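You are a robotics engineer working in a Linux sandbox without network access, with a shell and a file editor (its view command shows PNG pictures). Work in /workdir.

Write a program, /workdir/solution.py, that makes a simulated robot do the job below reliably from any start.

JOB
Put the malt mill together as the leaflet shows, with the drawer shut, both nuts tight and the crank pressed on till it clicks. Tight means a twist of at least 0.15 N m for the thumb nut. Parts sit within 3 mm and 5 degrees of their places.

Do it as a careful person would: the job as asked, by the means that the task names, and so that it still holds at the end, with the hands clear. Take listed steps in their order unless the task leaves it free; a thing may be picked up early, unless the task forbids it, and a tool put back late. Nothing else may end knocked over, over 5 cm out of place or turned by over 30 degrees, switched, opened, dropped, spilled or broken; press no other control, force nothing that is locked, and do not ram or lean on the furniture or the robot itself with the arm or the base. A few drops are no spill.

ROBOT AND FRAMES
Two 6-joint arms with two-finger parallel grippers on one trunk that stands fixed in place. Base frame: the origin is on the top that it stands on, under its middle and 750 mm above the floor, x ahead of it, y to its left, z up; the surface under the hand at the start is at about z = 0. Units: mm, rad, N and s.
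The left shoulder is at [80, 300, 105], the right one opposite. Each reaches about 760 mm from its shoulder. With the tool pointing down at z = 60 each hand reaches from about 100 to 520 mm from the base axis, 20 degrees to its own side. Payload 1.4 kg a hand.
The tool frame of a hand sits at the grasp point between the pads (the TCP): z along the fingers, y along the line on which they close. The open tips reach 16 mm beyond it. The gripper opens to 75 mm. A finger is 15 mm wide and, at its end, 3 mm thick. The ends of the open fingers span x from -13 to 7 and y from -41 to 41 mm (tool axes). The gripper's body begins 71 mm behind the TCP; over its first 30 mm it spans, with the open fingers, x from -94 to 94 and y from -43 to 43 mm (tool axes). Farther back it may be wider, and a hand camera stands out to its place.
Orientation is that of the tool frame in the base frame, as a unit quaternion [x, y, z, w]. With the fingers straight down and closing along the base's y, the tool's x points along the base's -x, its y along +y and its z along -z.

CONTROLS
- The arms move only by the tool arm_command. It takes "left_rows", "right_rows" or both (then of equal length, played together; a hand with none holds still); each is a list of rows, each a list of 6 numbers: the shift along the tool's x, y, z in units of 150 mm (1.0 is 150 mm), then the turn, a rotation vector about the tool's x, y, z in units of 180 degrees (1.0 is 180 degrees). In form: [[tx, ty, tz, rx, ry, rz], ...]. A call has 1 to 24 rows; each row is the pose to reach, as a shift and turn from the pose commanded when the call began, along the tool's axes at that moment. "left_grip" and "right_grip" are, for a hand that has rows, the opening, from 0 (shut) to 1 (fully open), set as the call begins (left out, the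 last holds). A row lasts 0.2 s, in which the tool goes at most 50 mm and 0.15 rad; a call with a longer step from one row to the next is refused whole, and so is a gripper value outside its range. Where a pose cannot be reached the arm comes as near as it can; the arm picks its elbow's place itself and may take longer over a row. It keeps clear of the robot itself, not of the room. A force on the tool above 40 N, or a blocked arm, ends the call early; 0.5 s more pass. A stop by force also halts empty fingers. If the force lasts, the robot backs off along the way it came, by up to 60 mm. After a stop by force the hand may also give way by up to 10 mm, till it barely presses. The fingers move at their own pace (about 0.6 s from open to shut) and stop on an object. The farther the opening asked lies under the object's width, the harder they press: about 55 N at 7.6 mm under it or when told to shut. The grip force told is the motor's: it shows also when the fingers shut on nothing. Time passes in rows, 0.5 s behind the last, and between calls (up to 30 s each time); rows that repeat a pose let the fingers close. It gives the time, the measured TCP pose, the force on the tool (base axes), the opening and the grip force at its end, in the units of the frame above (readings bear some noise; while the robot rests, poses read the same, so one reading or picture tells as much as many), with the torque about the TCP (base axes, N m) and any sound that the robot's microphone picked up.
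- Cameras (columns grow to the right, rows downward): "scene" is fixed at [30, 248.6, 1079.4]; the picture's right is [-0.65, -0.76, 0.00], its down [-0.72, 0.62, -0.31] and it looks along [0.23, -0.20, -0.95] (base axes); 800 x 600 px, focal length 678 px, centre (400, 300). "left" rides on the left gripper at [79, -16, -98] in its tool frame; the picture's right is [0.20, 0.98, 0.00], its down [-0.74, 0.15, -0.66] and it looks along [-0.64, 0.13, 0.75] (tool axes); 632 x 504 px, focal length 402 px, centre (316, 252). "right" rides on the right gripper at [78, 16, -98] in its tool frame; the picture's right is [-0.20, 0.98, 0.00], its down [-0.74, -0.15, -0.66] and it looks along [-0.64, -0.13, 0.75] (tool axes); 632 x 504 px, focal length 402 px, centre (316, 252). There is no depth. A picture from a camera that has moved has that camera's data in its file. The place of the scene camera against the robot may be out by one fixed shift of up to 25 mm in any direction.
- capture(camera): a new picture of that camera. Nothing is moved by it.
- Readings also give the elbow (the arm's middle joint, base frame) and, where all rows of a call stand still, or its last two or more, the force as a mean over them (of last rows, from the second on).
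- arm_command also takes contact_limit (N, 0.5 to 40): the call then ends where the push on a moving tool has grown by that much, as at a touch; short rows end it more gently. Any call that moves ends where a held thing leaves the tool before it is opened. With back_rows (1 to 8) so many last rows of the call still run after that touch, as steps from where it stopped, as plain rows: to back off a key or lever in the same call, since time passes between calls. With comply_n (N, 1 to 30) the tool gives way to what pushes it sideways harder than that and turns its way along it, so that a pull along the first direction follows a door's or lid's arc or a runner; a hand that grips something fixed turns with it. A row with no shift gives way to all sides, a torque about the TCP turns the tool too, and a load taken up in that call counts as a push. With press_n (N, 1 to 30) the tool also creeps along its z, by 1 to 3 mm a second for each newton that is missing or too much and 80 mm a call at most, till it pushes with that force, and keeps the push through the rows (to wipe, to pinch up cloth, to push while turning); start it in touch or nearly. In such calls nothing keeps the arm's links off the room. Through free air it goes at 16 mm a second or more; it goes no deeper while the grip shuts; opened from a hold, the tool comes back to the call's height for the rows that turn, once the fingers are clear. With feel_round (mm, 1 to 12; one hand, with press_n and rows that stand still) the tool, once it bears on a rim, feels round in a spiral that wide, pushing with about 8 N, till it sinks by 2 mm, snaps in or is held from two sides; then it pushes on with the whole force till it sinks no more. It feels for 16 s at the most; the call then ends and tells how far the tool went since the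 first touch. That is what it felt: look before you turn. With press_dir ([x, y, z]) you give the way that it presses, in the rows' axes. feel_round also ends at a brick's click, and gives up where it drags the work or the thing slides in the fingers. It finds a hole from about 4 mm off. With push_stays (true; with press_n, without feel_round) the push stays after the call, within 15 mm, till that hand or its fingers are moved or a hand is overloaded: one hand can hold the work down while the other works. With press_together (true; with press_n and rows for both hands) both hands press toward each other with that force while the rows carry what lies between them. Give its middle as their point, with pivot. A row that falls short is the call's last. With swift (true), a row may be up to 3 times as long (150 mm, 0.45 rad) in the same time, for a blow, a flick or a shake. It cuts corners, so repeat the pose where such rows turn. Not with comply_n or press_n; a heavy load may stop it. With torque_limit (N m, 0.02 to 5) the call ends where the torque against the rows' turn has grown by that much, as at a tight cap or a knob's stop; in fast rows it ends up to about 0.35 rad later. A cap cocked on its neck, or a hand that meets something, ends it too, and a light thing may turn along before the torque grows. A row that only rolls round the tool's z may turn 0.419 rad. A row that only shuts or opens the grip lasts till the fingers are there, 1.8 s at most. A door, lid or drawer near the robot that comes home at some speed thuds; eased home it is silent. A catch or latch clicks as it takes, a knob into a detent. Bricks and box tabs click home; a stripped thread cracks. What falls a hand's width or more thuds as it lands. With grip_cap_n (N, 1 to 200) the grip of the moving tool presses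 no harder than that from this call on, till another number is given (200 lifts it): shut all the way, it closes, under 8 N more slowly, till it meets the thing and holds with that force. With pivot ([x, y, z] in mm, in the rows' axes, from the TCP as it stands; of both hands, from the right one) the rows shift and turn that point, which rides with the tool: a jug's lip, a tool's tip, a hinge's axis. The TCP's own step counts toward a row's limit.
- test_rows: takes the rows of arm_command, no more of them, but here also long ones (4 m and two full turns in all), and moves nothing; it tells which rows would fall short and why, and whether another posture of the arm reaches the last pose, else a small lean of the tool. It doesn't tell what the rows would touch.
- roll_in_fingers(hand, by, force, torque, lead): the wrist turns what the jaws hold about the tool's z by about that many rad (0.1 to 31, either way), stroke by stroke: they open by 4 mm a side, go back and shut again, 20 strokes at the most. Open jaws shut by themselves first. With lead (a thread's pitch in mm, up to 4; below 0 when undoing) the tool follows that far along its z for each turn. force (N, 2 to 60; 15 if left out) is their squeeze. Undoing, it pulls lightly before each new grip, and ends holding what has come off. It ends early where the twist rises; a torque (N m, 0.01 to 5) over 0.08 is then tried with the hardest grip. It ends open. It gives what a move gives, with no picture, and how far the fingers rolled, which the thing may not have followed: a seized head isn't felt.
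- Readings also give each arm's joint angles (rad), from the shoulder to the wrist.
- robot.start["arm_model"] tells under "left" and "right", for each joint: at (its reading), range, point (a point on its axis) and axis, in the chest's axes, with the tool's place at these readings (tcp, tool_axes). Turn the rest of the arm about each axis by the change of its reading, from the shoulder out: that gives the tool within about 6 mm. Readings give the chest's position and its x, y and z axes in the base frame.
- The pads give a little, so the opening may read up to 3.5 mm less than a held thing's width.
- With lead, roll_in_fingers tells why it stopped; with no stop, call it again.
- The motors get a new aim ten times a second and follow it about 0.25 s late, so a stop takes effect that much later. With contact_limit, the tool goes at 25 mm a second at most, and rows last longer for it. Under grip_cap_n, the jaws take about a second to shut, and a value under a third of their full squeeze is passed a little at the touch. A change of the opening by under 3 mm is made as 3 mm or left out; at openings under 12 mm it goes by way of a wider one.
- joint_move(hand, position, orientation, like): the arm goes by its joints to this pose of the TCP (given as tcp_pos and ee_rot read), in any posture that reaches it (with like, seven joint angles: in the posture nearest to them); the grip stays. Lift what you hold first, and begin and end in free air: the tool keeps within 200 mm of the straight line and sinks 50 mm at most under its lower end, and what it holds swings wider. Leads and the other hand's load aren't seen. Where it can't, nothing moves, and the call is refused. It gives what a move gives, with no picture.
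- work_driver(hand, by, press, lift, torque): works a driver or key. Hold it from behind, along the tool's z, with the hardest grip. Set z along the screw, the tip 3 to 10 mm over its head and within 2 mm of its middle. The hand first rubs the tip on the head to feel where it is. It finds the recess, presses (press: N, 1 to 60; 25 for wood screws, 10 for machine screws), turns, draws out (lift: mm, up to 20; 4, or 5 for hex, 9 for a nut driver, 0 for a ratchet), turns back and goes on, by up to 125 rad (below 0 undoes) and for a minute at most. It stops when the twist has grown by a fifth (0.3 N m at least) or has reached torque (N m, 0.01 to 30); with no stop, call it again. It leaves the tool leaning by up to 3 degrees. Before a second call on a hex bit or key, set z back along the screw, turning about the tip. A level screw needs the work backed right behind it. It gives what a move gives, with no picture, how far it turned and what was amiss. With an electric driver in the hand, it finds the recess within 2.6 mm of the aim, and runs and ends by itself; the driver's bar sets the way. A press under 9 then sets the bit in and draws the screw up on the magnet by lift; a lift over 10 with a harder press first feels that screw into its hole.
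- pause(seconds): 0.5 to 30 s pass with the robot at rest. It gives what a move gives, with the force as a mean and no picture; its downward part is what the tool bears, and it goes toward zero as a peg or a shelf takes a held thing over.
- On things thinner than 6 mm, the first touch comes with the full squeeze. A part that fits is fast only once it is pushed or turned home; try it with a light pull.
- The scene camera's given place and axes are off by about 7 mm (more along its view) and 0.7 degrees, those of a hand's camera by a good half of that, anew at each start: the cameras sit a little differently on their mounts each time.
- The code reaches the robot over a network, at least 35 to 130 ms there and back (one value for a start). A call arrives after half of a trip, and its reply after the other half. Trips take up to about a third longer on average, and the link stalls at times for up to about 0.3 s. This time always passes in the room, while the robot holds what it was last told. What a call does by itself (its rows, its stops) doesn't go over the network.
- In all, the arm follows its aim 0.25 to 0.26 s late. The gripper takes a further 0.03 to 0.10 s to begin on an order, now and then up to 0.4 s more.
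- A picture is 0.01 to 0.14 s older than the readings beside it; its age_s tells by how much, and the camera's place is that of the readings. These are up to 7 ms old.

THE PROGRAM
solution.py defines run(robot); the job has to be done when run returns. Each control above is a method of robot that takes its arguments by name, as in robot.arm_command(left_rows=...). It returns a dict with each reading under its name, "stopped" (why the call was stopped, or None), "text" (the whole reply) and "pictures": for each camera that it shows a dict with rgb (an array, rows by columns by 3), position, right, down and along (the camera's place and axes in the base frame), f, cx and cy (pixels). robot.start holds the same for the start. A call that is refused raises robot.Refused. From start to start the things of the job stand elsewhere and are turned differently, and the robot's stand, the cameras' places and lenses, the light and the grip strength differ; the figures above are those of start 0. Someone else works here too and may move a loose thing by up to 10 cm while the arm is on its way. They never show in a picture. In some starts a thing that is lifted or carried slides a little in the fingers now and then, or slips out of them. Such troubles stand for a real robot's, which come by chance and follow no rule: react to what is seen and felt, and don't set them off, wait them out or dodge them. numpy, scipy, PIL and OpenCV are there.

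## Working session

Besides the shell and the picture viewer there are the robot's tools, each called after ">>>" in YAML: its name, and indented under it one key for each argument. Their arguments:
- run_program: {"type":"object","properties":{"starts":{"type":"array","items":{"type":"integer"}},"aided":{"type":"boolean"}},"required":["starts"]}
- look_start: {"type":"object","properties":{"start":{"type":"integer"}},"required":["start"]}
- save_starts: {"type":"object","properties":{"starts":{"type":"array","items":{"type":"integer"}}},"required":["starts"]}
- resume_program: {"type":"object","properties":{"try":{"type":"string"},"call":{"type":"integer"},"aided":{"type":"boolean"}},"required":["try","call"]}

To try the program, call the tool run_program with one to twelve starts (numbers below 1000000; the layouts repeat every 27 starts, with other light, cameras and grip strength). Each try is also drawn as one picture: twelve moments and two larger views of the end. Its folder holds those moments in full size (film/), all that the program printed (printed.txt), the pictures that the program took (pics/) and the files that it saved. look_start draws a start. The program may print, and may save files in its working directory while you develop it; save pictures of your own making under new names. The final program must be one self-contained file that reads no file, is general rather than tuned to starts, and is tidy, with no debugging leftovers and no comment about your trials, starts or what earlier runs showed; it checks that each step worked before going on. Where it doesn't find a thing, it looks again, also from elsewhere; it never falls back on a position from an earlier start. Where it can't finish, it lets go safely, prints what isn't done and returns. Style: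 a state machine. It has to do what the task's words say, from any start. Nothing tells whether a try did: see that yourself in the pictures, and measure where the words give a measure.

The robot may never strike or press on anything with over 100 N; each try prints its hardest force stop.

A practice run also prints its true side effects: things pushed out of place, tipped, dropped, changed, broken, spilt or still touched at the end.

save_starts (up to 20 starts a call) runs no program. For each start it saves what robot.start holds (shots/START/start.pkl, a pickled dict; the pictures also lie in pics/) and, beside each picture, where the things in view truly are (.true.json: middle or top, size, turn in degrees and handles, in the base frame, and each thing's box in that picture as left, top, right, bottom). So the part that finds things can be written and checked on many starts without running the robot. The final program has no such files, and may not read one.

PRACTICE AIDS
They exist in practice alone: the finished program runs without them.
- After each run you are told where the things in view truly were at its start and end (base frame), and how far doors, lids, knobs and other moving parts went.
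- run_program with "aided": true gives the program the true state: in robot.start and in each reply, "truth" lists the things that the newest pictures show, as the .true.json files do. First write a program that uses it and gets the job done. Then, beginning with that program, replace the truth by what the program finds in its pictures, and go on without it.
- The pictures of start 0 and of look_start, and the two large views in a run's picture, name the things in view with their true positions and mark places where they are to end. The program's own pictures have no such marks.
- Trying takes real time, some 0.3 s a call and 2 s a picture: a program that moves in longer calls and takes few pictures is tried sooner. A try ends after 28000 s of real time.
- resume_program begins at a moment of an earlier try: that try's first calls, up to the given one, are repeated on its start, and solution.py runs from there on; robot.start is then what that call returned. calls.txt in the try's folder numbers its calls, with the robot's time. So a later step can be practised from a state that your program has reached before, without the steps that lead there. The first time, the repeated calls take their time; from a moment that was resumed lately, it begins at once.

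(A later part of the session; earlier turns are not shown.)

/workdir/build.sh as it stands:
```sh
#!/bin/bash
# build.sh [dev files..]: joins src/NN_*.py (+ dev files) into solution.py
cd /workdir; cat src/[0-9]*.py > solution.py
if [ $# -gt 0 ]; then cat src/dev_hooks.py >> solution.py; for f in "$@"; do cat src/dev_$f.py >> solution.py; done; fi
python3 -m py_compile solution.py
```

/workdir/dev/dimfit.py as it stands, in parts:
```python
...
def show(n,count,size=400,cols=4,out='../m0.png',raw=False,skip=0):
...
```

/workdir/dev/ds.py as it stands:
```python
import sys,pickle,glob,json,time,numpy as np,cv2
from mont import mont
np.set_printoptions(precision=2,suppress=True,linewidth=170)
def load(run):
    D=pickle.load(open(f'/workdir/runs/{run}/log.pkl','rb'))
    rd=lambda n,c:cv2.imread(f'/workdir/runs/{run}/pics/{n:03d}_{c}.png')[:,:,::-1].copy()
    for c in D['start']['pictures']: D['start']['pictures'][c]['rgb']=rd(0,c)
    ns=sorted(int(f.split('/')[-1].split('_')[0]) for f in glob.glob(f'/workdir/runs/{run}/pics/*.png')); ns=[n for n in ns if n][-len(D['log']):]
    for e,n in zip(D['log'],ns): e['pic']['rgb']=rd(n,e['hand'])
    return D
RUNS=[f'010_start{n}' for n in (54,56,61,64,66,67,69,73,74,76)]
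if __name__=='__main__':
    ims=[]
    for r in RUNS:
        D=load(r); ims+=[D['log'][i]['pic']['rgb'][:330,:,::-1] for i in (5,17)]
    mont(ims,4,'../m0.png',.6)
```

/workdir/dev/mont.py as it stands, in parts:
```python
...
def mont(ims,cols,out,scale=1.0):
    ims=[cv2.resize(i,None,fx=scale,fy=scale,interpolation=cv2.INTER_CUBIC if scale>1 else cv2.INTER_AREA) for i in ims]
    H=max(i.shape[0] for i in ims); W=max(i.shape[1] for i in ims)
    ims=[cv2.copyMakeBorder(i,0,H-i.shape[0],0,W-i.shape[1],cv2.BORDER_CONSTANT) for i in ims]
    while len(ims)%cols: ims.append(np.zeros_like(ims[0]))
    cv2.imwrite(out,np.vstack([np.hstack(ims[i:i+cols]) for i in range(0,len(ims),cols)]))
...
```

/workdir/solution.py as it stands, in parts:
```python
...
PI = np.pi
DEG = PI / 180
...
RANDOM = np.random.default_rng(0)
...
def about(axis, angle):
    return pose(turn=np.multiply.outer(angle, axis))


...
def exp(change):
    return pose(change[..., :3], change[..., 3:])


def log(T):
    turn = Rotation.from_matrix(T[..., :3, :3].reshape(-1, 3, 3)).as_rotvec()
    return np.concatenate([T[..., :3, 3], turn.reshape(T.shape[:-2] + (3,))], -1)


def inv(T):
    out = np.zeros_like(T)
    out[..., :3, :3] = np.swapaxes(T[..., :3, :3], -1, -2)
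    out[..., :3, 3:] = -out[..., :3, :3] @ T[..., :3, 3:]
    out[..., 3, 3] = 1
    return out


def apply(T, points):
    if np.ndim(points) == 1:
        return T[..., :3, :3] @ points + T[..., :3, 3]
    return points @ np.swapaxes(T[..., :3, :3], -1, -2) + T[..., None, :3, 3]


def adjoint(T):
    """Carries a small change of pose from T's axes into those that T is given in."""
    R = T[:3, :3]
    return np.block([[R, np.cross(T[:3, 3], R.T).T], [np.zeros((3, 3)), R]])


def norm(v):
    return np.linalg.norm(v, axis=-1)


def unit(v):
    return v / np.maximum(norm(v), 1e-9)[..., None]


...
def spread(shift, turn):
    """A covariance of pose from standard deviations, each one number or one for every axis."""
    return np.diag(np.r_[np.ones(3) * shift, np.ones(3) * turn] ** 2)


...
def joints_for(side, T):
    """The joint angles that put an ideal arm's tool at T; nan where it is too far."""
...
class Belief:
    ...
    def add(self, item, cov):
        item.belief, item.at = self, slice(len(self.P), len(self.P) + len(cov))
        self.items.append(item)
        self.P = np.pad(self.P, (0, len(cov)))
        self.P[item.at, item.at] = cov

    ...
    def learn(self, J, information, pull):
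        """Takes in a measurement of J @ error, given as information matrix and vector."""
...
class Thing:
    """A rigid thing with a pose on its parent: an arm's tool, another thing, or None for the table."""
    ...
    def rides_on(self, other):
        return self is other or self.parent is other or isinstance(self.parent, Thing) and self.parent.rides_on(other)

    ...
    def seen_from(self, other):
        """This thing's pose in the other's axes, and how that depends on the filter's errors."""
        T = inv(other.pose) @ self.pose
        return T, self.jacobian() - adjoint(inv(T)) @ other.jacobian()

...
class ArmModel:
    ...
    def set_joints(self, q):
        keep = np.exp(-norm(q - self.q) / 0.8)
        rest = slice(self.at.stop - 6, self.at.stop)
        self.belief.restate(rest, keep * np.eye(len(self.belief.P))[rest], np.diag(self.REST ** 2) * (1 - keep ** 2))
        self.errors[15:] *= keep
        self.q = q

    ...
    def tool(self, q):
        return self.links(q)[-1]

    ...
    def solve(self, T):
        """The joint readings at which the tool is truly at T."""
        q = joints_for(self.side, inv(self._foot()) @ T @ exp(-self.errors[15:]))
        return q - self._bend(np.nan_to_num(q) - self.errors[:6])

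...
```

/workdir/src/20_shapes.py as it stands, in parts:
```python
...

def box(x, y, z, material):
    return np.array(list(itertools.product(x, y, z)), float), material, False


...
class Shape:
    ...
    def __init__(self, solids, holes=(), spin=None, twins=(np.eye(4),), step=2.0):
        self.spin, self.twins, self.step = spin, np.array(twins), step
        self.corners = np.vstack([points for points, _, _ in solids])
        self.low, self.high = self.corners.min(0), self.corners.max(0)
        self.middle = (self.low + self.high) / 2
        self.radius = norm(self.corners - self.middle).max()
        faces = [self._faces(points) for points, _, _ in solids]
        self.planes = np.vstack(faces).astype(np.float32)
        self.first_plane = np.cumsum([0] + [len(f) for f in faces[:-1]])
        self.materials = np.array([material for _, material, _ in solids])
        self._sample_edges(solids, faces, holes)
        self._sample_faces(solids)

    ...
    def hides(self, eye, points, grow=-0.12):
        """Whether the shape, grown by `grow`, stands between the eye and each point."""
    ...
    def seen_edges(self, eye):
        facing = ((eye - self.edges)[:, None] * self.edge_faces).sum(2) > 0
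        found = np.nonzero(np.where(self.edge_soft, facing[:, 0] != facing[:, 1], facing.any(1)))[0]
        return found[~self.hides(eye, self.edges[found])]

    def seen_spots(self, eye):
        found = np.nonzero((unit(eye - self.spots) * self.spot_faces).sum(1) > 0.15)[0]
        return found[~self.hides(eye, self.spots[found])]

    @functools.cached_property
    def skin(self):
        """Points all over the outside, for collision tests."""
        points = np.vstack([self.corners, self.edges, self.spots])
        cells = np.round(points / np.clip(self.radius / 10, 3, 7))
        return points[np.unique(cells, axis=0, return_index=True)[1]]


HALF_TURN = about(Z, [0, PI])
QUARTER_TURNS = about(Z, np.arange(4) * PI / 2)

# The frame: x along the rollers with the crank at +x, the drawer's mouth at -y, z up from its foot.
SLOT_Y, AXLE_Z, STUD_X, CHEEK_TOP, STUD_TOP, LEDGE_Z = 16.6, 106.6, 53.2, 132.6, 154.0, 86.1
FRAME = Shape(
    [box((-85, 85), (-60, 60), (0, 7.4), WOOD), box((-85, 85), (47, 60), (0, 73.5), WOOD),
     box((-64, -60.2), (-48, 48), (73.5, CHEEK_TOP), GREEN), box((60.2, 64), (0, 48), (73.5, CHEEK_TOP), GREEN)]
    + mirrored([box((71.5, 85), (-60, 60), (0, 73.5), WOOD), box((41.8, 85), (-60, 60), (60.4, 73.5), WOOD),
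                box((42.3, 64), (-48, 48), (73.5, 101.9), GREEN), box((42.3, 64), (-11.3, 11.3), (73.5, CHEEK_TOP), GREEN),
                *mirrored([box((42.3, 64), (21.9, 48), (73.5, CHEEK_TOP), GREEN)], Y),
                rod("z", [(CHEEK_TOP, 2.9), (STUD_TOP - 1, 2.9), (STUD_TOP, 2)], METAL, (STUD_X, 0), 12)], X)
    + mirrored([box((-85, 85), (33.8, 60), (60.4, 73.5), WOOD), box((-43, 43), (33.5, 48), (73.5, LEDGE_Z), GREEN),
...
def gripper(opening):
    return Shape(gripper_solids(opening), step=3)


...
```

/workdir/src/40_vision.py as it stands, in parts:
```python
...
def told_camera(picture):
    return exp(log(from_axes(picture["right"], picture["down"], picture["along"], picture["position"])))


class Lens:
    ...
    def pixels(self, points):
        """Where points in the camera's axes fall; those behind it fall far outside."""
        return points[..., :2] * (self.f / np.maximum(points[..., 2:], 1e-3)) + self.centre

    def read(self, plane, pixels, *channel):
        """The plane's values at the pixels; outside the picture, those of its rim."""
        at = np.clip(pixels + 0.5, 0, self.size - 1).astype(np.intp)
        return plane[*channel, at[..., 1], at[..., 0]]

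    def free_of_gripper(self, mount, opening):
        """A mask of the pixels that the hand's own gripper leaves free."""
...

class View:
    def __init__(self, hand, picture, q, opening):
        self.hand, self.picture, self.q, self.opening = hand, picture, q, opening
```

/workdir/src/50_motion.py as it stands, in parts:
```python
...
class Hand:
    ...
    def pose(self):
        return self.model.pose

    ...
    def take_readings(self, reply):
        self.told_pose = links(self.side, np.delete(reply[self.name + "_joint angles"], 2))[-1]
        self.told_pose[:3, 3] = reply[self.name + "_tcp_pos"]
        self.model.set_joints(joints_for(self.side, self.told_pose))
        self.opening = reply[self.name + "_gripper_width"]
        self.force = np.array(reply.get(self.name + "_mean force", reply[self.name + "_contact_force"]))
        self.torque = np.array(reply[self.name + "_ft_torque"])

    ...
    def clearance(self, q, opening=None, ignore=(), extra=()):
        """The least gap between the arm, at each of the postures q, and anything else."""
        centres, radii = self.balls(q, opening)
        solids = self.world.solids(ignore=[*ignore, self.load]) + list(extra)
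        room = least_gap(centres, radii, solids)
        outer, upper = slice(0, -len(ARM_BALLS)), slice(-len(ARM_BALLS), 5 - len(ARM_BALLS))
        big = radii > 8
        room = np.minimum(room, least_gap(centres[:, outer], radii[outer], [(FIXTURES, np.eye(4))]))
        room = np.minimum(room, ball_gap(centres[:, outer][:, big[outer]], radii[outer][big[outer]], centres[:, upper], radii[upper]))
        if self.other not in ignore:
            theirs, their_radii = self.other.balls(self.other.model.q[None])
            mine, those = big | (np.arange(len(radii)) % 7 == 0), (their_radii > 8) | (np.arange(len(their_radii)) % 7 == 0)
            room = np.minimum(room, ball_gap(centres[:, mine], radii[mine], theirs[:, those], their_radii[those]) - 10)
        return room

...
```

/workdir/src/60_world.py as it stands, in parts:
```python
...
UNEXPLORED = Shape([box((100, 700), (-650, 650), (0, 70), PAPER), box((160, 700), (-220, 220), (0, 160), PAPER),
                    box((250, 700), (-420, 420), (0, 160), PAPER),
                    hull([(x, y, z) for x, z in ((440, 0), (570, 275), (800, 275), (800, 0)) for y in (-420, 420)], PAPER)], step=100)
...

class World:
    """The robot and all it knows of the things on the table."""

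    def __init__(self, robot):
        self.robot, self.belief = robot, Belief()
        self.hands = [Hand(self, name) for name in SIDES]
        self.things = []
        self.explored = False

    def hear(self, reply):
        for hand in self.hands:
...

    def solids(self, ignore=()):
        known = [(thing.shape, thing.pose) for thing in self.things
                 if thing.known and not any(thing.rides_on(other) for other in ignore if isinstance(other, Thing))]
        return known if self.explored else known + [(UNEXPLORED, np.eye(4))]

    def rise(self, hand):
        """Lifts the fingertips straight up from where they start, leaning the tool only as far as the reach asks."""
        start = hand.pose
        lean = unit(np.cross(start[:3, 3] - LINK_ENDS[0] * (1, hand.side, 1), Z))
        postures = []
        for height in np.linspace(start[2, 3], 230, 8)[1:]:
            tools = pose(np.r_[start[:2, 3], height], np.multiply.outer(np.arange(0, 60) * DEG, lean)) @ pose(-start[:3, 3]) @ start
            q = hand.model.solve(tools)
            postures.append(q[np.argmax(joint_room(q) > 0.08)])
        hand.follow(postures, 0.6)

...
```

View /workdir/m0.png

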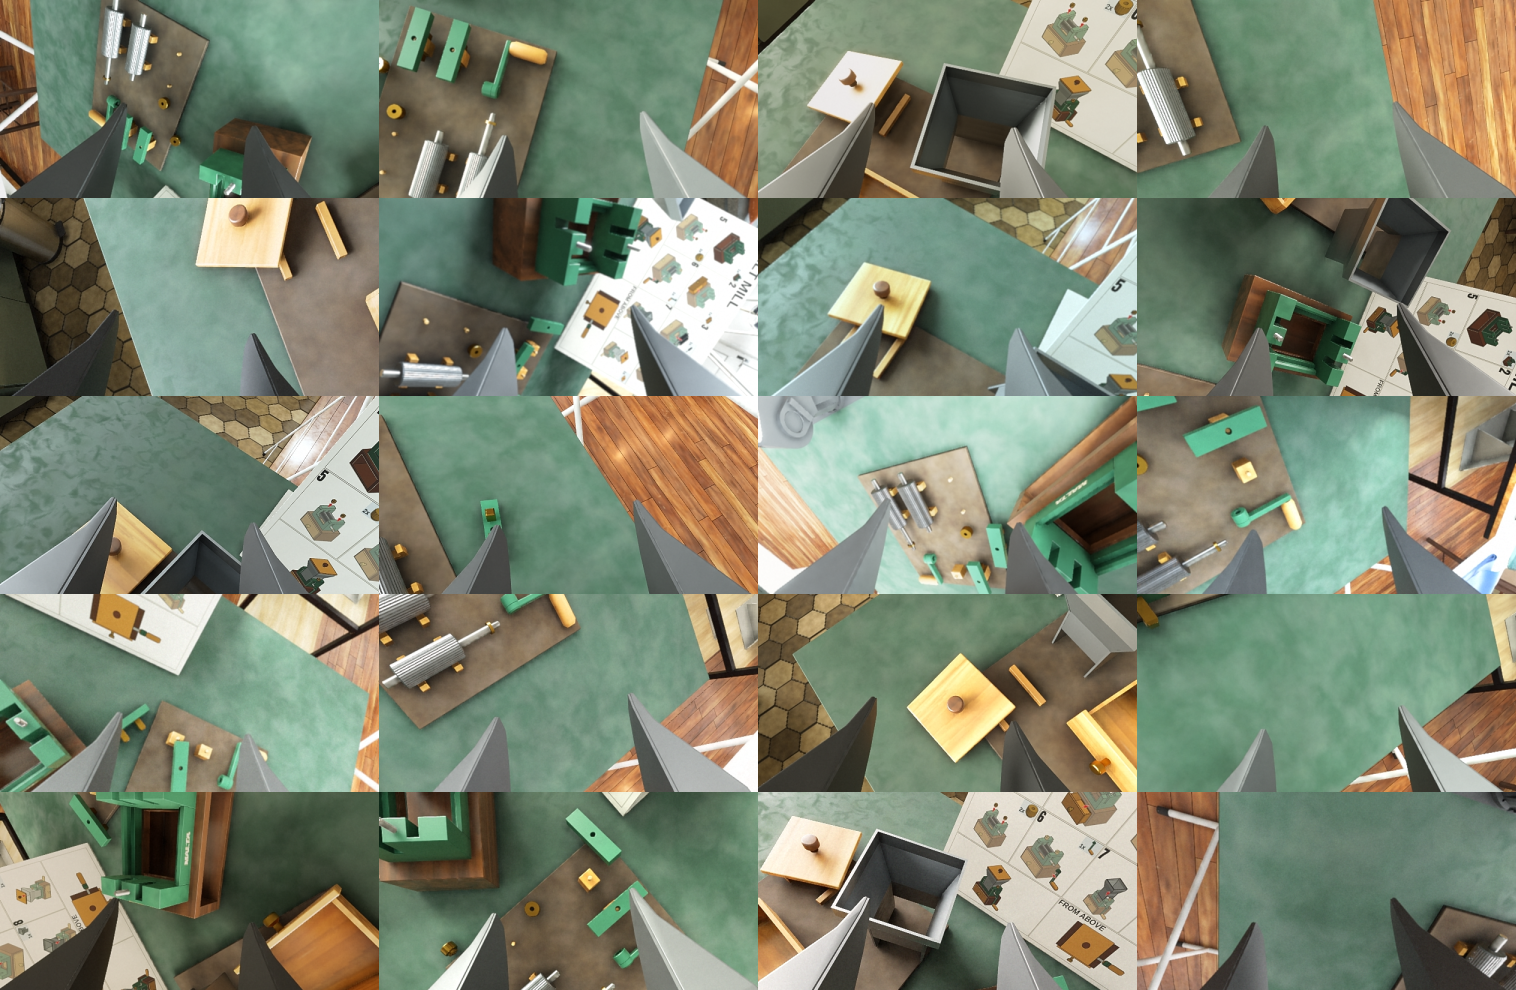

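```bash
cd /workdir; python3 - <<'EOF'
s=open('src/40_vision.py').read()
s=s[:s.index("class View:")]+'''def colour_evidence(rgb):
    return np.zeros((8,) + rgb.shape[:2], np.float32)


BEARINGS = 8                      # edges are sorted by their direction in the picture
BLURS = np.array([1.5, 3, 6, 12, 24])


class View:
    """One picture of a hand camera."""

    def __init__(self, hand, picture, q, opening):
        self.hand, self.lens, self.rgb, self.q, self.opening = hand, hand.lens, picture["rgb"], q, opening
        self.tone = cv2.GaussianBlur(np.sqrt(self.rgb.astype(np.float32) + 6) * 16, (0, 0), 0.7)
        self.maps = {}
        self.place()

    def place(self):
        """Works out where the camera was, by the present calibration."""
        self.tool = self.hand.model.tool(self.q)
        self.camera = self.tool @ self.hand.camera.local

    @functools.cached_property
    def edge_distances(self):
        """For each bearing, how far every pixel is from an edge that runs that way."""
        smooth = cv2.GaussianBlur(self.tone, (0, 0), 0.7)
        dx, dy = cv2.Sobel(smooth, cv2.CV_32F, 1, 0), cv2.Sobel(smooth, cv2.CV_32F, 0, 1)
        xx, yy, xy = (dx * dx).sum(2), (dy * dy).sum(2), (dx * dy).sum(2)
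        across, size = 0.5 * np.arctan2(2 * xy, xx - yy), np.sqrt(xx + yy)
        edge = cv2.Canny((size * np.cos(across)).astype(np.int16), (size * np.sin(across)).astype(np.int16), 16, 28, L2gradient=True)
        off = np.cos(2 * (across - np.arange(BEARINGS, dtype=np.float32)[:, None, None] * np.float32(PI / BEARINGS)))
        return np.array([np.minimum(4 * cv2.distanceTransform((~((edge > 0) & (near > 0.75))).astype(np.uint8), cv2.DIST_L2, 3), 255)
                         for near in off], np.uint8)

    def evidence(self, blur):
        """Maps of what speaks for or against an edge of each bearing, or a face of each material, being about here."""
        blur = BLURS[np.abs(np.log(BLURS / blur)).argmin()]
        if blur not in self.maps:
            near = np.exp(-0.5 * (np.arange(256, dtype=np.float32) / 4 / float(blur)) ** 2)[self.edge_distances]
            box_size = (int(8 * blur) + 13,) * 2
            planes = [plane - 0.6 * cv2.blur(plane, box_size) - 0.25 for plane in near]
            planes += [cv2.blur(plane, (int(blur) | 1,) * 2) for plane in colour_evidence(self.rgb)]
            self.maps[blur] = (100 * np.array(planes) * self.lens.free_of_gripper(self.hand.camera.local, self.opening)).astype(np.int8)
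        return self.maps[blur]

    def rough_scores(self, shape, poses, slack):
        """How well the shape fits at each of many poses, each of which may be off by `slack` mm."""
        T = inv(self.camera) @ poses
        middle = apply(T, shape.middle)
        rim = self.lens.size / 2 + 0.5 * self.lens.f * shape.radius / np.maximum(middle[:, 2:], 50)
        rows = np.nonzero((middle[:, 2] > 50) & (np.abs(self.lens.pixels(middle) - self.lens.centre) < rim).all(1))[0]
        scores = np.zeros(len(poses))
        if len(rows):
            maps = self.evidence(slack * self.lens.f / np.median(middle[rows, 2]))
            T = T[rows].astype(np.float32)
            edges, ways, spots, materials = shape.sketch(unit(inv(T)[:, :3, 3] - shape.middle))
            edges, ways = apply(T, edges), ways @ np.swapaxes(T[:, :3, :3], 1, 2)
            run = ways[..., :2] * edges[..., 2:] - edges[..., :2] * ways[..., 2:]
            bearing = np.rint(np.arctan2(-run[..., 0], run[..., 1]) * (BEARINGS / PI)).astype(np.intp) % BEARINGS
            scores[rows] = (self.lens.read(maps, self.lens.pixels(edges), bearing).mean(1)
                            + self.lens.read(maps, self.lens.pixels(apply(T, spots)), BEARINGS + materials).mean(1)) / 100
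        return scores

    def blockers(self, solids):
        return [(gripper(round(self.opening)), self.tool, 0.8)] + [(shape, T, -0.5) for shape, T in solids]

    def unhidden(self, points, blockers):
        """Which of the points are in the picture, with nothing before them."""
        local = apply(inv(self.camera), points)
        shown = (local[:, 2] > 30) & (np.abs(self.lens.pixels(local) - self.lens.centre) < self.lens.size / 2 - 5).all(1)
        eye, rays = self.camera[:3, 3], unit(points - self.camera[:3, 3])
        for shape, T, grow in blockers:
            rows = np.nonzero(shown & (norm(np.cross(rays, apply(T, shape.middle) - eye)) < shape.radius + 1))[0]
            if len(rows):
                shown[rows] = ~shape.hides(apply(inv(T), eye), apply(inv(T), points[rows]), grow)
        return shown

    def outline(self, shape, T, blockers):
        """The shape's edge samples that this picture must show."""
        found = shape.seen_edges(apply(inv(T), self.camera[:3, 3]))
        found = found[::1 + len(found) // 700]
        return found[self.unhidden(apply(T, shape.edges[found]), blockers)]

    def match(self, shape, T, found, slack):
        """Looks across each edge sample for the picture's edge, about `slack` pixels either way.

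        Returns the offsets, how they change with the pose, the trust in each match, the weight of
        each sample, and how much better the pose is borne out than one some pixels beside it.
        """
        T = inv(self.camera) @ T
        points, ways = apply(T, shape.edges[found]), shape.edge_ways[found] @ T[:3, :3].T
        flat = points[:, :2] / points[:, 2:]
        run = ways[:, :2] - flat * ways[:, 2:]
        along, scale = unit(run), self.lens.f / points[:, 2:]
        across = along[:, ::-1] * (-1, 1)
        slope = np.c_[across, -(across * flat).sum(1)] * scale @ T[:3, :3]
        reach = max(6, int(2.5 * slack + 2))
        steps = np.arange(-reach - 0.5, reach + 0.6, 0.5)
        lines = self.lens.pixels(points)[:, None] + steps[:, None] * across[:, None]
        tones = sum(cv2.remap(self.tone, (lines + k * along[:, None]).astype(np.float32), None, cv2.INTER_LINEAR,
                              borderMode=cv2.BORDER_REPLICATE) for k in (-1.5, 0, 1.5)) / 3
        jump = norm(tones[:, 2:] - tones[:, :-2])
        before, here, after = jump[:, :-2], jump[:, 1:-1], jump[:, 2:]
        peak = (here > before) & (here >= after) & (here > 2)
        places = steps[2:-2] + 0.25 * peak * (before - after) / np.minimum(before - 2 * here + after, -1e-6)
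        strength = peak * here / (here + 6)
        likely = strength * np.exp(-0.5 * (places / slack) ** 2)
        best = np.arange(len(found)), likely.argmax(1)
        clear = np.clip(strength / 0.5, 0, 1) ** 2
        borne = [(clear * np.exp(-0.5 * ((places - aside) / 1.0) ** 2)).max(1) for aside in (0, -4.5, -3, 3, 4.5)]
        weight = np.minimum(norm(run) * scale[:, 0] * shape.edge_lengths[found] / 4, 1)
        return (places[best], np.c_[slope, np.cross(shape.edges[found], slope)], likely[best] ** 2 / (likely.sum(1) + 0.05),
                weight, borne[0] - np.mean(borne[1:], 0))


class Fit:
    """A shape's pose, drawn from `start` onto the edges in the views.

    `information` and `pull` tell what the edges alone say of the pose; `quality` (up to 1) how
    well they bear it out, and `amount` how much of the outline was in sight.
    """

    def __init__(self, shape, start, guess, cov, views, solids, slacks=(3, 3, 2, 2, 1.3, 1, 1)):
        self.pose, self.quality, self.amount = start, 0, 0
        prior = np.linalg.inv(cov + spread(0.01, 1e-4))
        moves = np.eye(6) if shape.spin is None else np.diag(np.r_[1, 1, 1, 1 - shape.spin])
        for k, slack in enumerate(slacks):
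            if k % 3 == 0:
                outlines = [(view, view.outline(shape, self.pose, view.blockers(solids))) for view in views]
            matches = [view.match(shape, self.pose, found, slack) for view, found in outlines if len(found) > 5]
            if not matches:
                self.quality = self.amount = 0
                return
            offsets, J, trust, weight, borne = map(np.concatenate, zip(*matches))
            J = J @ moves
            weighted = J.T * trust * weight / slack ** 2
            self.information, self.pull = weighted @ J, weighted @ offsets
            step = moves @ np.linalg.solve(self.information + prior, self.pull + prior @ log(inv(self.pose) @ guess))
            self.pose, self.pull = self.pose @ exp(step), self.pull - self.information @ step
            self.amount, self.quality = weight.sum(), borne @ weight / (weight.sum() + 3)


def search(shape, seeds, cov, views, slack, keep=1):
    """Poses near the seeds at which the shape fits best, by ever finer random trials.

    `cov` is the doubt about each seed, in the table's axes at the shape's middle; the seeds
    themselves lie about `slack` mm apart.
    """
    prior = np.linalg.inv(cov + spread(0.01, 1e-4))
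    metric = np.linalg.inv(spread(1, 1.6 / shape.radius))
    changes = np.zeros((len(seeds), 6))
    if len(seeds) < 50:
        seeds, changes = np.repeat(seeds, 1500, 0), RANDOM.multivariate_normal(np.zeros(6), 1.5 * cov, 1500 * len(seeds))
    while True:
        middles = apply(seeds, shape.middle)
        poses = pose(middles + changes[:, :3], changes[:, 3:]) @ pose(-middles) @ seeds
        scores = sum(view.rough_scores(shape, poses, slack) for view in views) - 0.01 * ((changes @ prior) * changes).sum(1)
        order = np.argsort(-scores)[:3000]
        if slack < 1.2:
            return poses[order[distinct(shape, poses[order], 0.25 * shape.radius, keep)]]
        best = order[distinct(shape, poses[order], slack, max(6, int(keep * slack * 2)))]
        best = np.r_[best, np.repeat(best, 1200 // len(best) + 5)]
        steps = RANDOM.multivariate_normal(np.zeros(6), np.linalg.inv(2 * prior + 1.5 * metric / slack ** 2), len(best))
        steps[:len(set(best))] = 0
        seeds, changes, slack = seeds[best], changes[best] + steps, slack * 0.7


def distinct(shape, poses, apart, count):
    """The first `count` of the poses, leaving out each that is within `apart` mm of an earlier one."""
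    marks = apply(poses, shape.marks)
    left, chosen = np.ones(len(poses), bool), []
    while left.any() and len(chosen) < count:
        chosen.append(left.argmax())
        left &= norm(marks[:, None] - apply(poses[chosen[-1]] @ shape.twins, shape.marks)).max(2).min(1) > apart
    return chosen
'''
open('src/40_vision.py','w').write(s)
s=open('src/20_shapes.py').read()
s=s.replace('''        faces = [self._faces''','''        self.marks = self.middle + 0.7 * self.radius * np.array([X, -X, Y, Z] if spin is None else [spin, -spin])
        faces = [self._faces''')
s=s.replace('''    @functools.cached_property
    def skin''','''    @functools.cached_property
    def sketches(self):
        """For each of the SIGHTS, a few of the edge samples and face spots that are seen from there."""
        edges, spots = [], []
        for sight in SIGHTS:
            eye = self.middle + sight * (250 + self.radius)
            found = self.seen_edges(eye)
            shown = np.cumsum(self.edge_lengths[found] * norm(np.cross(self.edge_ways[found], sight)))
            edges.append(found[np.searchsorted(shown, (np.arange(56) + 0.5) / 56 * shown[-1])])
            found = self.seen_spots(eye)
            shown = np.cumsum(np.maximum(self.spot_faces[found] @ sight, 0.01))
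            spots.append(found[np.searchsorted(shown, (np.arange(20) + 0.5) / 20 * shown[-1])])
        return (*(np.float32(table) for table in (self.edges[edges], self.edge_ways[edges], self.spots[spots])), self.spot_materials[spots])

    def sketch(self, sights):
        nearest = (sights @ SIGHTS.T).argmax(1)
        return [table[nearest] for table in self.sketches]

    @functools.cached_property
    def skin''')
s=s.replace('''

def box(''','''SIGHTS = apply(about(Z, np.arange(300) * PI * (3 - 5 ** 0.5)) @ about(Y, np.arccos(np.linspace(-0.997, 0.997, 300))), Z)


def box(''',1)
open('src/20_shapes.py','w').write(s)
s=open('src/60_world.py').read()
s=s.replace('''    def rise(self''','''    def measure(self, view, thing):
        """Matches the thing, near where it is believed to be, to the view; a good match goes into the belief."""
        camera = view.hand.camera
        cov = self.belief.cov(thing.seen_from(camera)[1]) + MODEL_DOUBT
        guess = thing.pose
        to_middle = adjoint(pose(-thing.middle) @ guess)
        loose = to_middle @ cov @ to_middle.T
        slack = np.sqrt(np.diag(loose) @ np.repeat([1, thing.shape.radius ** 2 / 3], 3))
        start = guess if slack < 2.5 else search(thing.shape, guess[None], loose, [view], 0.4 * slack)[0]
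        fit = Fit(thing.shape, start, guess, cov, [view], self.solids(but=thing))
        fit.slack = slack
        if fit.quality > GOOD_FIT and fit.amount > 12:
            off = log(inv(guess) @ fit.pose)
            blur = np.linalg.inv(np.eye(6) + fit.information @ MODEL_DOUBT)
            self.belief.learn(thing.seen_from(camera)[1], blur @ fit.information, blur @ (fit.pull + fit.information @ off))
            view.place()
        return fit

    def rise(self''')
s=s.replace('''    def solids(self, ignore=()):
        known = [(thing.shape, thing.pose) for thing in self.things
                 if thing.known and not any(thing.rides_on(other) for other in ignore if isinstance(other, Thing))]
        return known if self.explored else known + [(UNEXPLORED, np.eye(4))]
''','''    def solids(self, but=None):
        return [(thing.shape, thing.pose) for thing in self.things if thing.known and thing is not but]

    def obstacles(self, ignore=()):
        known = [(thing.shape, thing.pose) for thing in self.things if thing.known and thing not in ignore]
        return known if self.explored else known + [(UNEXPLORED, np.eye(4))]
''')
s=s.replace("\n\nclass World:","GOOD_FIT = 0.3\nMODEL_DOUBT = spread(0.25, 0.15 * DEG)\n\n\nclass World:")
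open('src/60_world.py','w').write(s)
s=open('src/50_motion.py').read()
s=s.replace("self.world.solids(ignore","self.world.obstacles(ignore")
open('src/50_motion.py','w').write(s)
EOF
./build.sh survey; cd dev; cat > tru.py <<'EOF'
from ds import *
sys.path.insert(0,'/workdir')
import solution as S
from solution import pose,about,X,Y,Z,DEG,PI,inv,apply,log,spread,gap
SH={'malt mill frame':S.FRAME,'short roller':S.SHORT_ROLLER,'drive roller':S.DRIVE_ROLLER,'bearing cap':S.CAP,'thumb nut':S.NUT,'mill crank':S.CRANK,'grist drawer':S.DRAWER,'mill hopper':S.HOPPER,'hopper lid':S.LID,'roller board':S.ROLLER_BOARD,'hopper board':S.HOPPER_BOARD,'malt mill leaflet':S.LEAFLET}
def truths(D):
    out=[]
    for tr in [D['start'].get('truth') or []]+[e['truth'] or [] for e in D['log']]:
        for t in tr:
            if not any(o['name']==t['name'] and np.linalg.norm(np.subtract(o['centre'],t['centre']))<8 for o in out): out.append(t)
    return out
def tpose(t):
    sh=SH[t['name']]; R=about(Z,t['yaw']*DEG)
    if 'roller' in t['name'] and 'board' not in t['name']: R=about(Z,PI/2)@R
    if 'crank' in t['name']: R=about(Z,-PI/2)@R@about(X,PI/2)
    return pose(t['centre'])@R@pose(-sh.middle)
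class R0:
    def __init__(s,D): s.start=D['start']
def views(w,D):
    V=[]
    for e in D['log']:
        h=[h for h in w.hands if h.name==e['hand']][0]
        V.append(S.View(h,e['pic'],S.joints_for(h.side,S.told_camera(e['pic'])@inv(h.told_mount)),e['r'][h.name+'_gripper_width']))
    return V
def overlay(v,solids,scale=1,col=(0,0,255),im=None):
    im=cv2.resize(np.ascontiguousarray(v.rgb[:,:,::-1]),None,fx=scale,fy=scale,interpolation=cv2.INTER_CUBIC) if im is None else im
    for k,(sh,T) in enumerate(solids):
        I=sh.seen_edges(apply(inv(T),v.camera[:3,3])); I=I[v.unhidden(apply(T,sh.edges[I]),v.blockers(solids[:k]+solids[k+1:]))]
        for p in (v.lens.pixels(apply(inv(v.camera)@T,sh.edges[I]))+.5)*scale: cv2.circle(im,(int(p[0]),int(p[1])),int(scale>=2),col,-1)
    return im
if __name__=='__main__':
  for r in RUNS:
    D=load(r); w=S.World(R0(D)); t0=time.time()
    for t in truths(D):
        if 'cap' in t['name'] or 'nut' in t['name'] or 'lid' in t['name']:
            if t['tilt']>3: continue
        w.things.append(S.Thing(w.belief,t['name'],SH[t['name']],None,tpose(t),spread(.6,.5*DEG) if 'leaf' not in t['name'] else spread(5,2*DEG)))
    w.things.sort(key=lambda t:-t.shape.radius*(3 if 'frame' in t.name else 0 if 'leaf' in t.name else 1))
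    V=views(w,D); Q={}; done=set()
    for rnd in range(2):
      for i,v in enumerate(V):
        v.hand.model.set_joints(v.q); v.place()
        for t in w.things:
            if (i,t) in done or 'leaf' in t.name or (rnd==0 and t.shape.radius<85): continue
            if v.unhidden(apply(t.pose,t.shape.spots[::8]),v.blockers([])).mean()<(.35 if rnd==0 else .1): continue
            f=w.measure(v,t); Q[i,t]=f
            if f.quality>S.GOOD_FIT: done.add((i,t))
    print(r,round(time.time()-t0),{t.name[-6:]:(len(q:=[f.quality for (i,u),f in Q.items() if u is t and f.amount>12]),round(float(np.median(q)),2) if q else 0) for t in w.things if 'leaf' not in t.name})
    for h in w.hands: print('   ',np.degrees(h.model.errors[:10]),h.model.errors[10:13],np.degrees(h.model.errors[13:15]),log(inv(h.told_mount)@h.camera.local)[:3])
    cams=[]
    for v in V: v.hand.model.set_joints(v.q); v.place(); cams.append((v.camera,v.tool))
    pickle.dump(dict(cams=cams,things=[(t.name,t.pose) for t in w.things]),open(f'/workdir/runs/{r}/cal.pkl','wb'))
    if r==RUNS[0]: mont([overlay(V[i],w.solids())[:400] for i in (2,5,7,14,17,20)],3,'../m0.png',.8)
EOF
python3 tru.py
```

```text
010_start54 7 {' frame': (11, 0.48), ' board': (12, 0.46), 'hopper': (9, 0.48), 'drawer': (8, 0.31), 'er lid': (8, 0.44), 'roller': (6, 0.51), ' crank': (10, 0.47), 'ng cap': (9, 0.54), 'mb nut': (9, 0.58)}
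    [-0.77 -0.1  -0.93 -2.45 -2.7  -2.96  0.09  0.32  0.11  1.25] [-9.   -0.34 10.1 ] [ 0.26 -0.18] [ 1.93  4.76 -7.87]
    [ 0.31  0.69 -1.02 -3.37  0.37 -3.55  0.01  0.11 -0.05  0.58] [-16.42   2.15   1.06] [ 0.25 -0.48] [-2.22 -2.65  0.17]
010_start56 5 {' frame': (12, 0.53), ' board': (13, 0.47), 'hopper': (11, 0.43), 'drawer': (11, 0.45), 'roller': (5, 0.45), ' crank': (6, 0.52), 'ng cap': (7, 0.66), 'mb nut': (9, 0.6)}
    [ 0.48  1.37 -2.15  4.29 -1.21 -2.86  0.07  0.02 -0.13  1.6 ] [11.39 -2.8   2.26] [ 0.62 -0.63] [ 2.02  0.06 -1.51]
    [-0.29  0.45 -1.24  4.03 -2.09  4.29  0.06  0.11  0.2   1.04] [13.75 -6.5  -3.49] [-0.45 -0.93] [-1.47  3.54 -4.94]
010_start61 3 {' frame': (11, 0.49), ' board': (8, 0.51), 'hopper': (11, 0.55), 'drawer': (10, 0.56), 'roller': (5, 0.55), ' crank': (7, 0.49), 'ng cap': (8, 0.62), 'mb nut': (5, 0.51)}
    [ 0.06  0.25 -0.58  1.4   0.15 -2.21  0.05  0.16  0.35  1.13] [ 7.09 -0.34 -0.05] [ 0.01 -0.73] [ 2.6  -1.99 -0.03]
    [ 0.01 -0.05 -1.33 -3.68 -1.39  3.79  0.08  0.12 -0.03  0.47] [-18.22  -6.43  -0.04] [-0.42 -0.65] [-0.01  0.86 -6.13]
010_start64 4 {' frame': (12, 0.57), ' board': (13, 0.5), 'hopper': (12, 0.09), 'drawer': (8, 0.48), 'roller': (6, 0.46), ' crank': (8, 0.55), 'ng cap': (6, 0.71), 'mb nut': (6, 0.65)}
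    [-0.59 -0.8   0.19  3.01 -0.84  1.46  0.06  0.17  0.52  1.05] [15.73 -1.68 -3.73] [ 0.5  -0.69] [-2.15  3.89 -2.62]
    [-0.16 -0.27 -1.19 -0.27 -0.93  1.08  0.08  0.18  0.26  0.65] [-1.97 -0.95 -3.49] [-0.21 -0.54] [-1.31  0.43  1.72]
010_start66 3 {' frame': (10, 0.57), ' board': (12, 0.46), 'hopper': (9, 0.6), 'drawer': (6, 0.51), 'er lid': (9, 0.34), 'roller': (5, 0.37), ' crank': (6, 0.52), 'ng cap': (10, 0.66), 'mb nut': (5, 0.62)}
    [ 0.38  0.59 -1.04 -1.82  1.11  1.26  0.02  0.15  0.15  0.99] [-8.06  0.35 -0.4 ] [ 0.15 -0.69] [2.65 1.81 0.28]
    [ 0.25  0.35 -0.57 -1.49  1.11 -0.28  0.05  0.11  0.16  0.76] [-5.66  0.39 -1.31] [ 0.07 -0.88] [1.21 1.21 0.7 ]
010_start67 3 {' frame': (10, 0.58), ' board': (14, 0.53), 'hopper': (6, 0.61), 'drawer': (5, 0.53), 'roller': (5, 0.4), ' crank': (10, 0.44), 'ng cap': (9, 0.68), 'mb nut': (9, 0.59)}
    [ 0.47 -0.1  -0.15 -3.88  0.49  0.8   0.06  0.16 -0.03  1.1 ] [-13.64   0.95   2.27] [-0.29 -0.95] [-2.76  3.25 -4.27]
    [ 0.43  0.04 -0.77 -0.67  1.57  2.59  0.09  0.13  0.27  0.86] [-4.01 -0.09 -0.8 ] [-0.21 -0.9 ] [ 4.1  -0.88 -5.92]Traceback (most recent call last):
  File "/workdir/dev/tru.py", line 37, in <module>
    w.things.append(S.Thing(w.belief,t['name'],SH[t['name']],None,tpose(t),spread(.6,.5*DEG) if 'leaf' not in t['name'] else spread(5,2*DEG)))
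                                               ~~^^^^^^^^^^^
KeyError: 'ironing board'
```

View /workdir/m0.png

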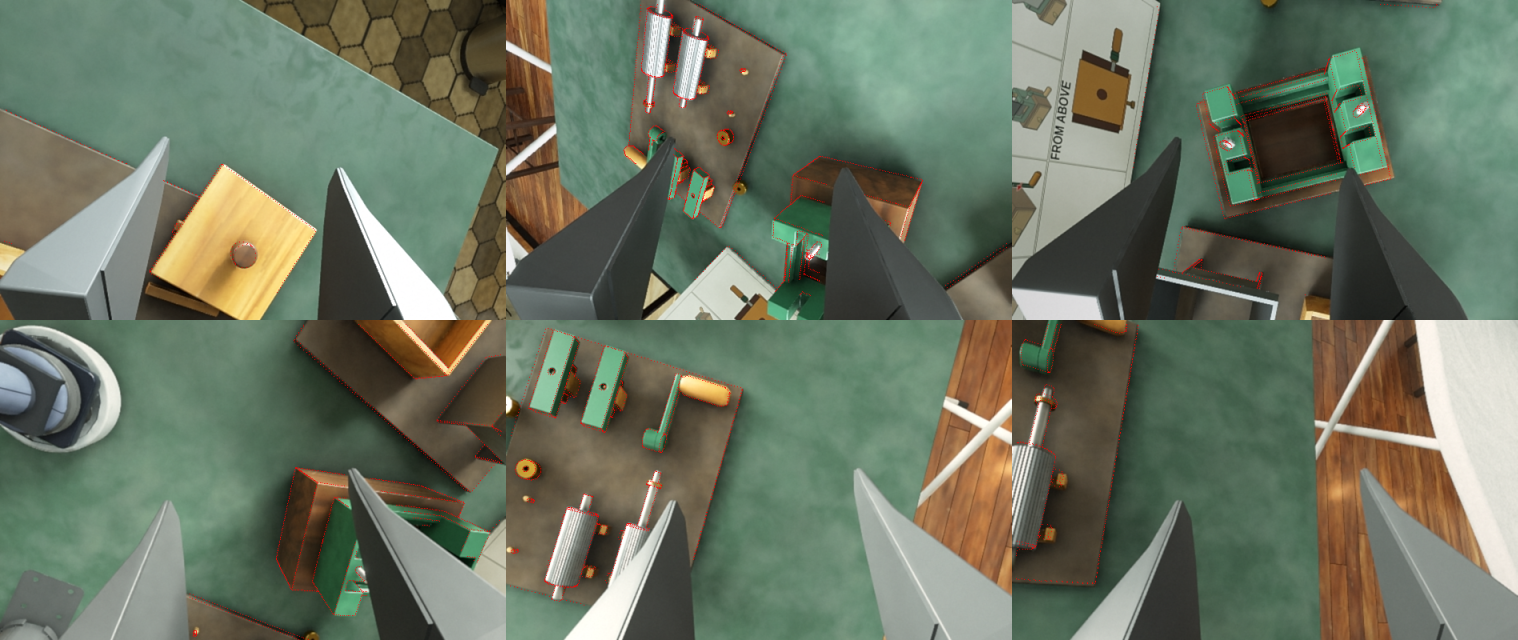

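```bash
cd /workdir; python3 - <<'EOF'
s=open('src/60_world.py').read()
s=s.replace('''    def rise(self''','''    def learn_mount(self, view):
        """The hand's own fingers show how its camera sits."""
        camera, shape = view.hand.camera, open_fingers()
        J = -adjoint(camera.local) @ np.eye(len(self.belief.P))[camera.at]
        cov = self.belief.cov(J) + MODEL_DOUBT
        to_middle = adjoint(pose(-apply(view.tool, shape.middle)) @ view.tool)
        start = search(shape, view.tool[None], to_middle @ cov @ to_middle.T, [view], 2)[0]
        fit = Fit(shape, start, view.tool, cov, [view], [])
        if fit.quality > GOOD_FIT:
            self.take_in(fit, view.tool, J)
        return fit

    def take_in(self, fit, guess, J):
        blur = np.linalg.inv(np.eye(6) + fit.information @ MODEL_DOUBT)
        self.belief.learn(J, blur @ fit.information, blur @ (fit.pull + fit.information @ log(inv(guess) @ fit.pose)))

    def rise(self''')
s=s.replace('''            off = log(inv(guess) @ fit.pose)
            blur = np.linalg.inv(np.eye(6) + fit.information @ MODEL_DOUBT)
            self.belief.learn(thing.seen_from(camera)[1], blur @ fit.information, blur @ (fit.pull + fit.information @ off))
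''','''            self.take_in(fit, guess, thing.seen_from(camera)[1])
''')
open('src/60_world.py','w').write(s)
EOF
sed -n '/^def gripper_solids/,/^def hand_balls/p' src/20_shapes.py | head -20
```

```text
def gripper_solids(opening):
    finger = [hull([(x, opening / 2 + y, row[0]) for row in pair for x in row[1:3] for y in row[3:]], ROBOT)
              for pair in itertools.pairwise(FINGER)]
    return mirrored(finger, Y) + [box((-94, 13), (-70, 70), (-90, -62), ROBOT)]


@functools.cache
def gripper(opening):
    return Shape(gripper_solids(opening), step=3)


@functools.cache
def hand_balls(side, opening):
```

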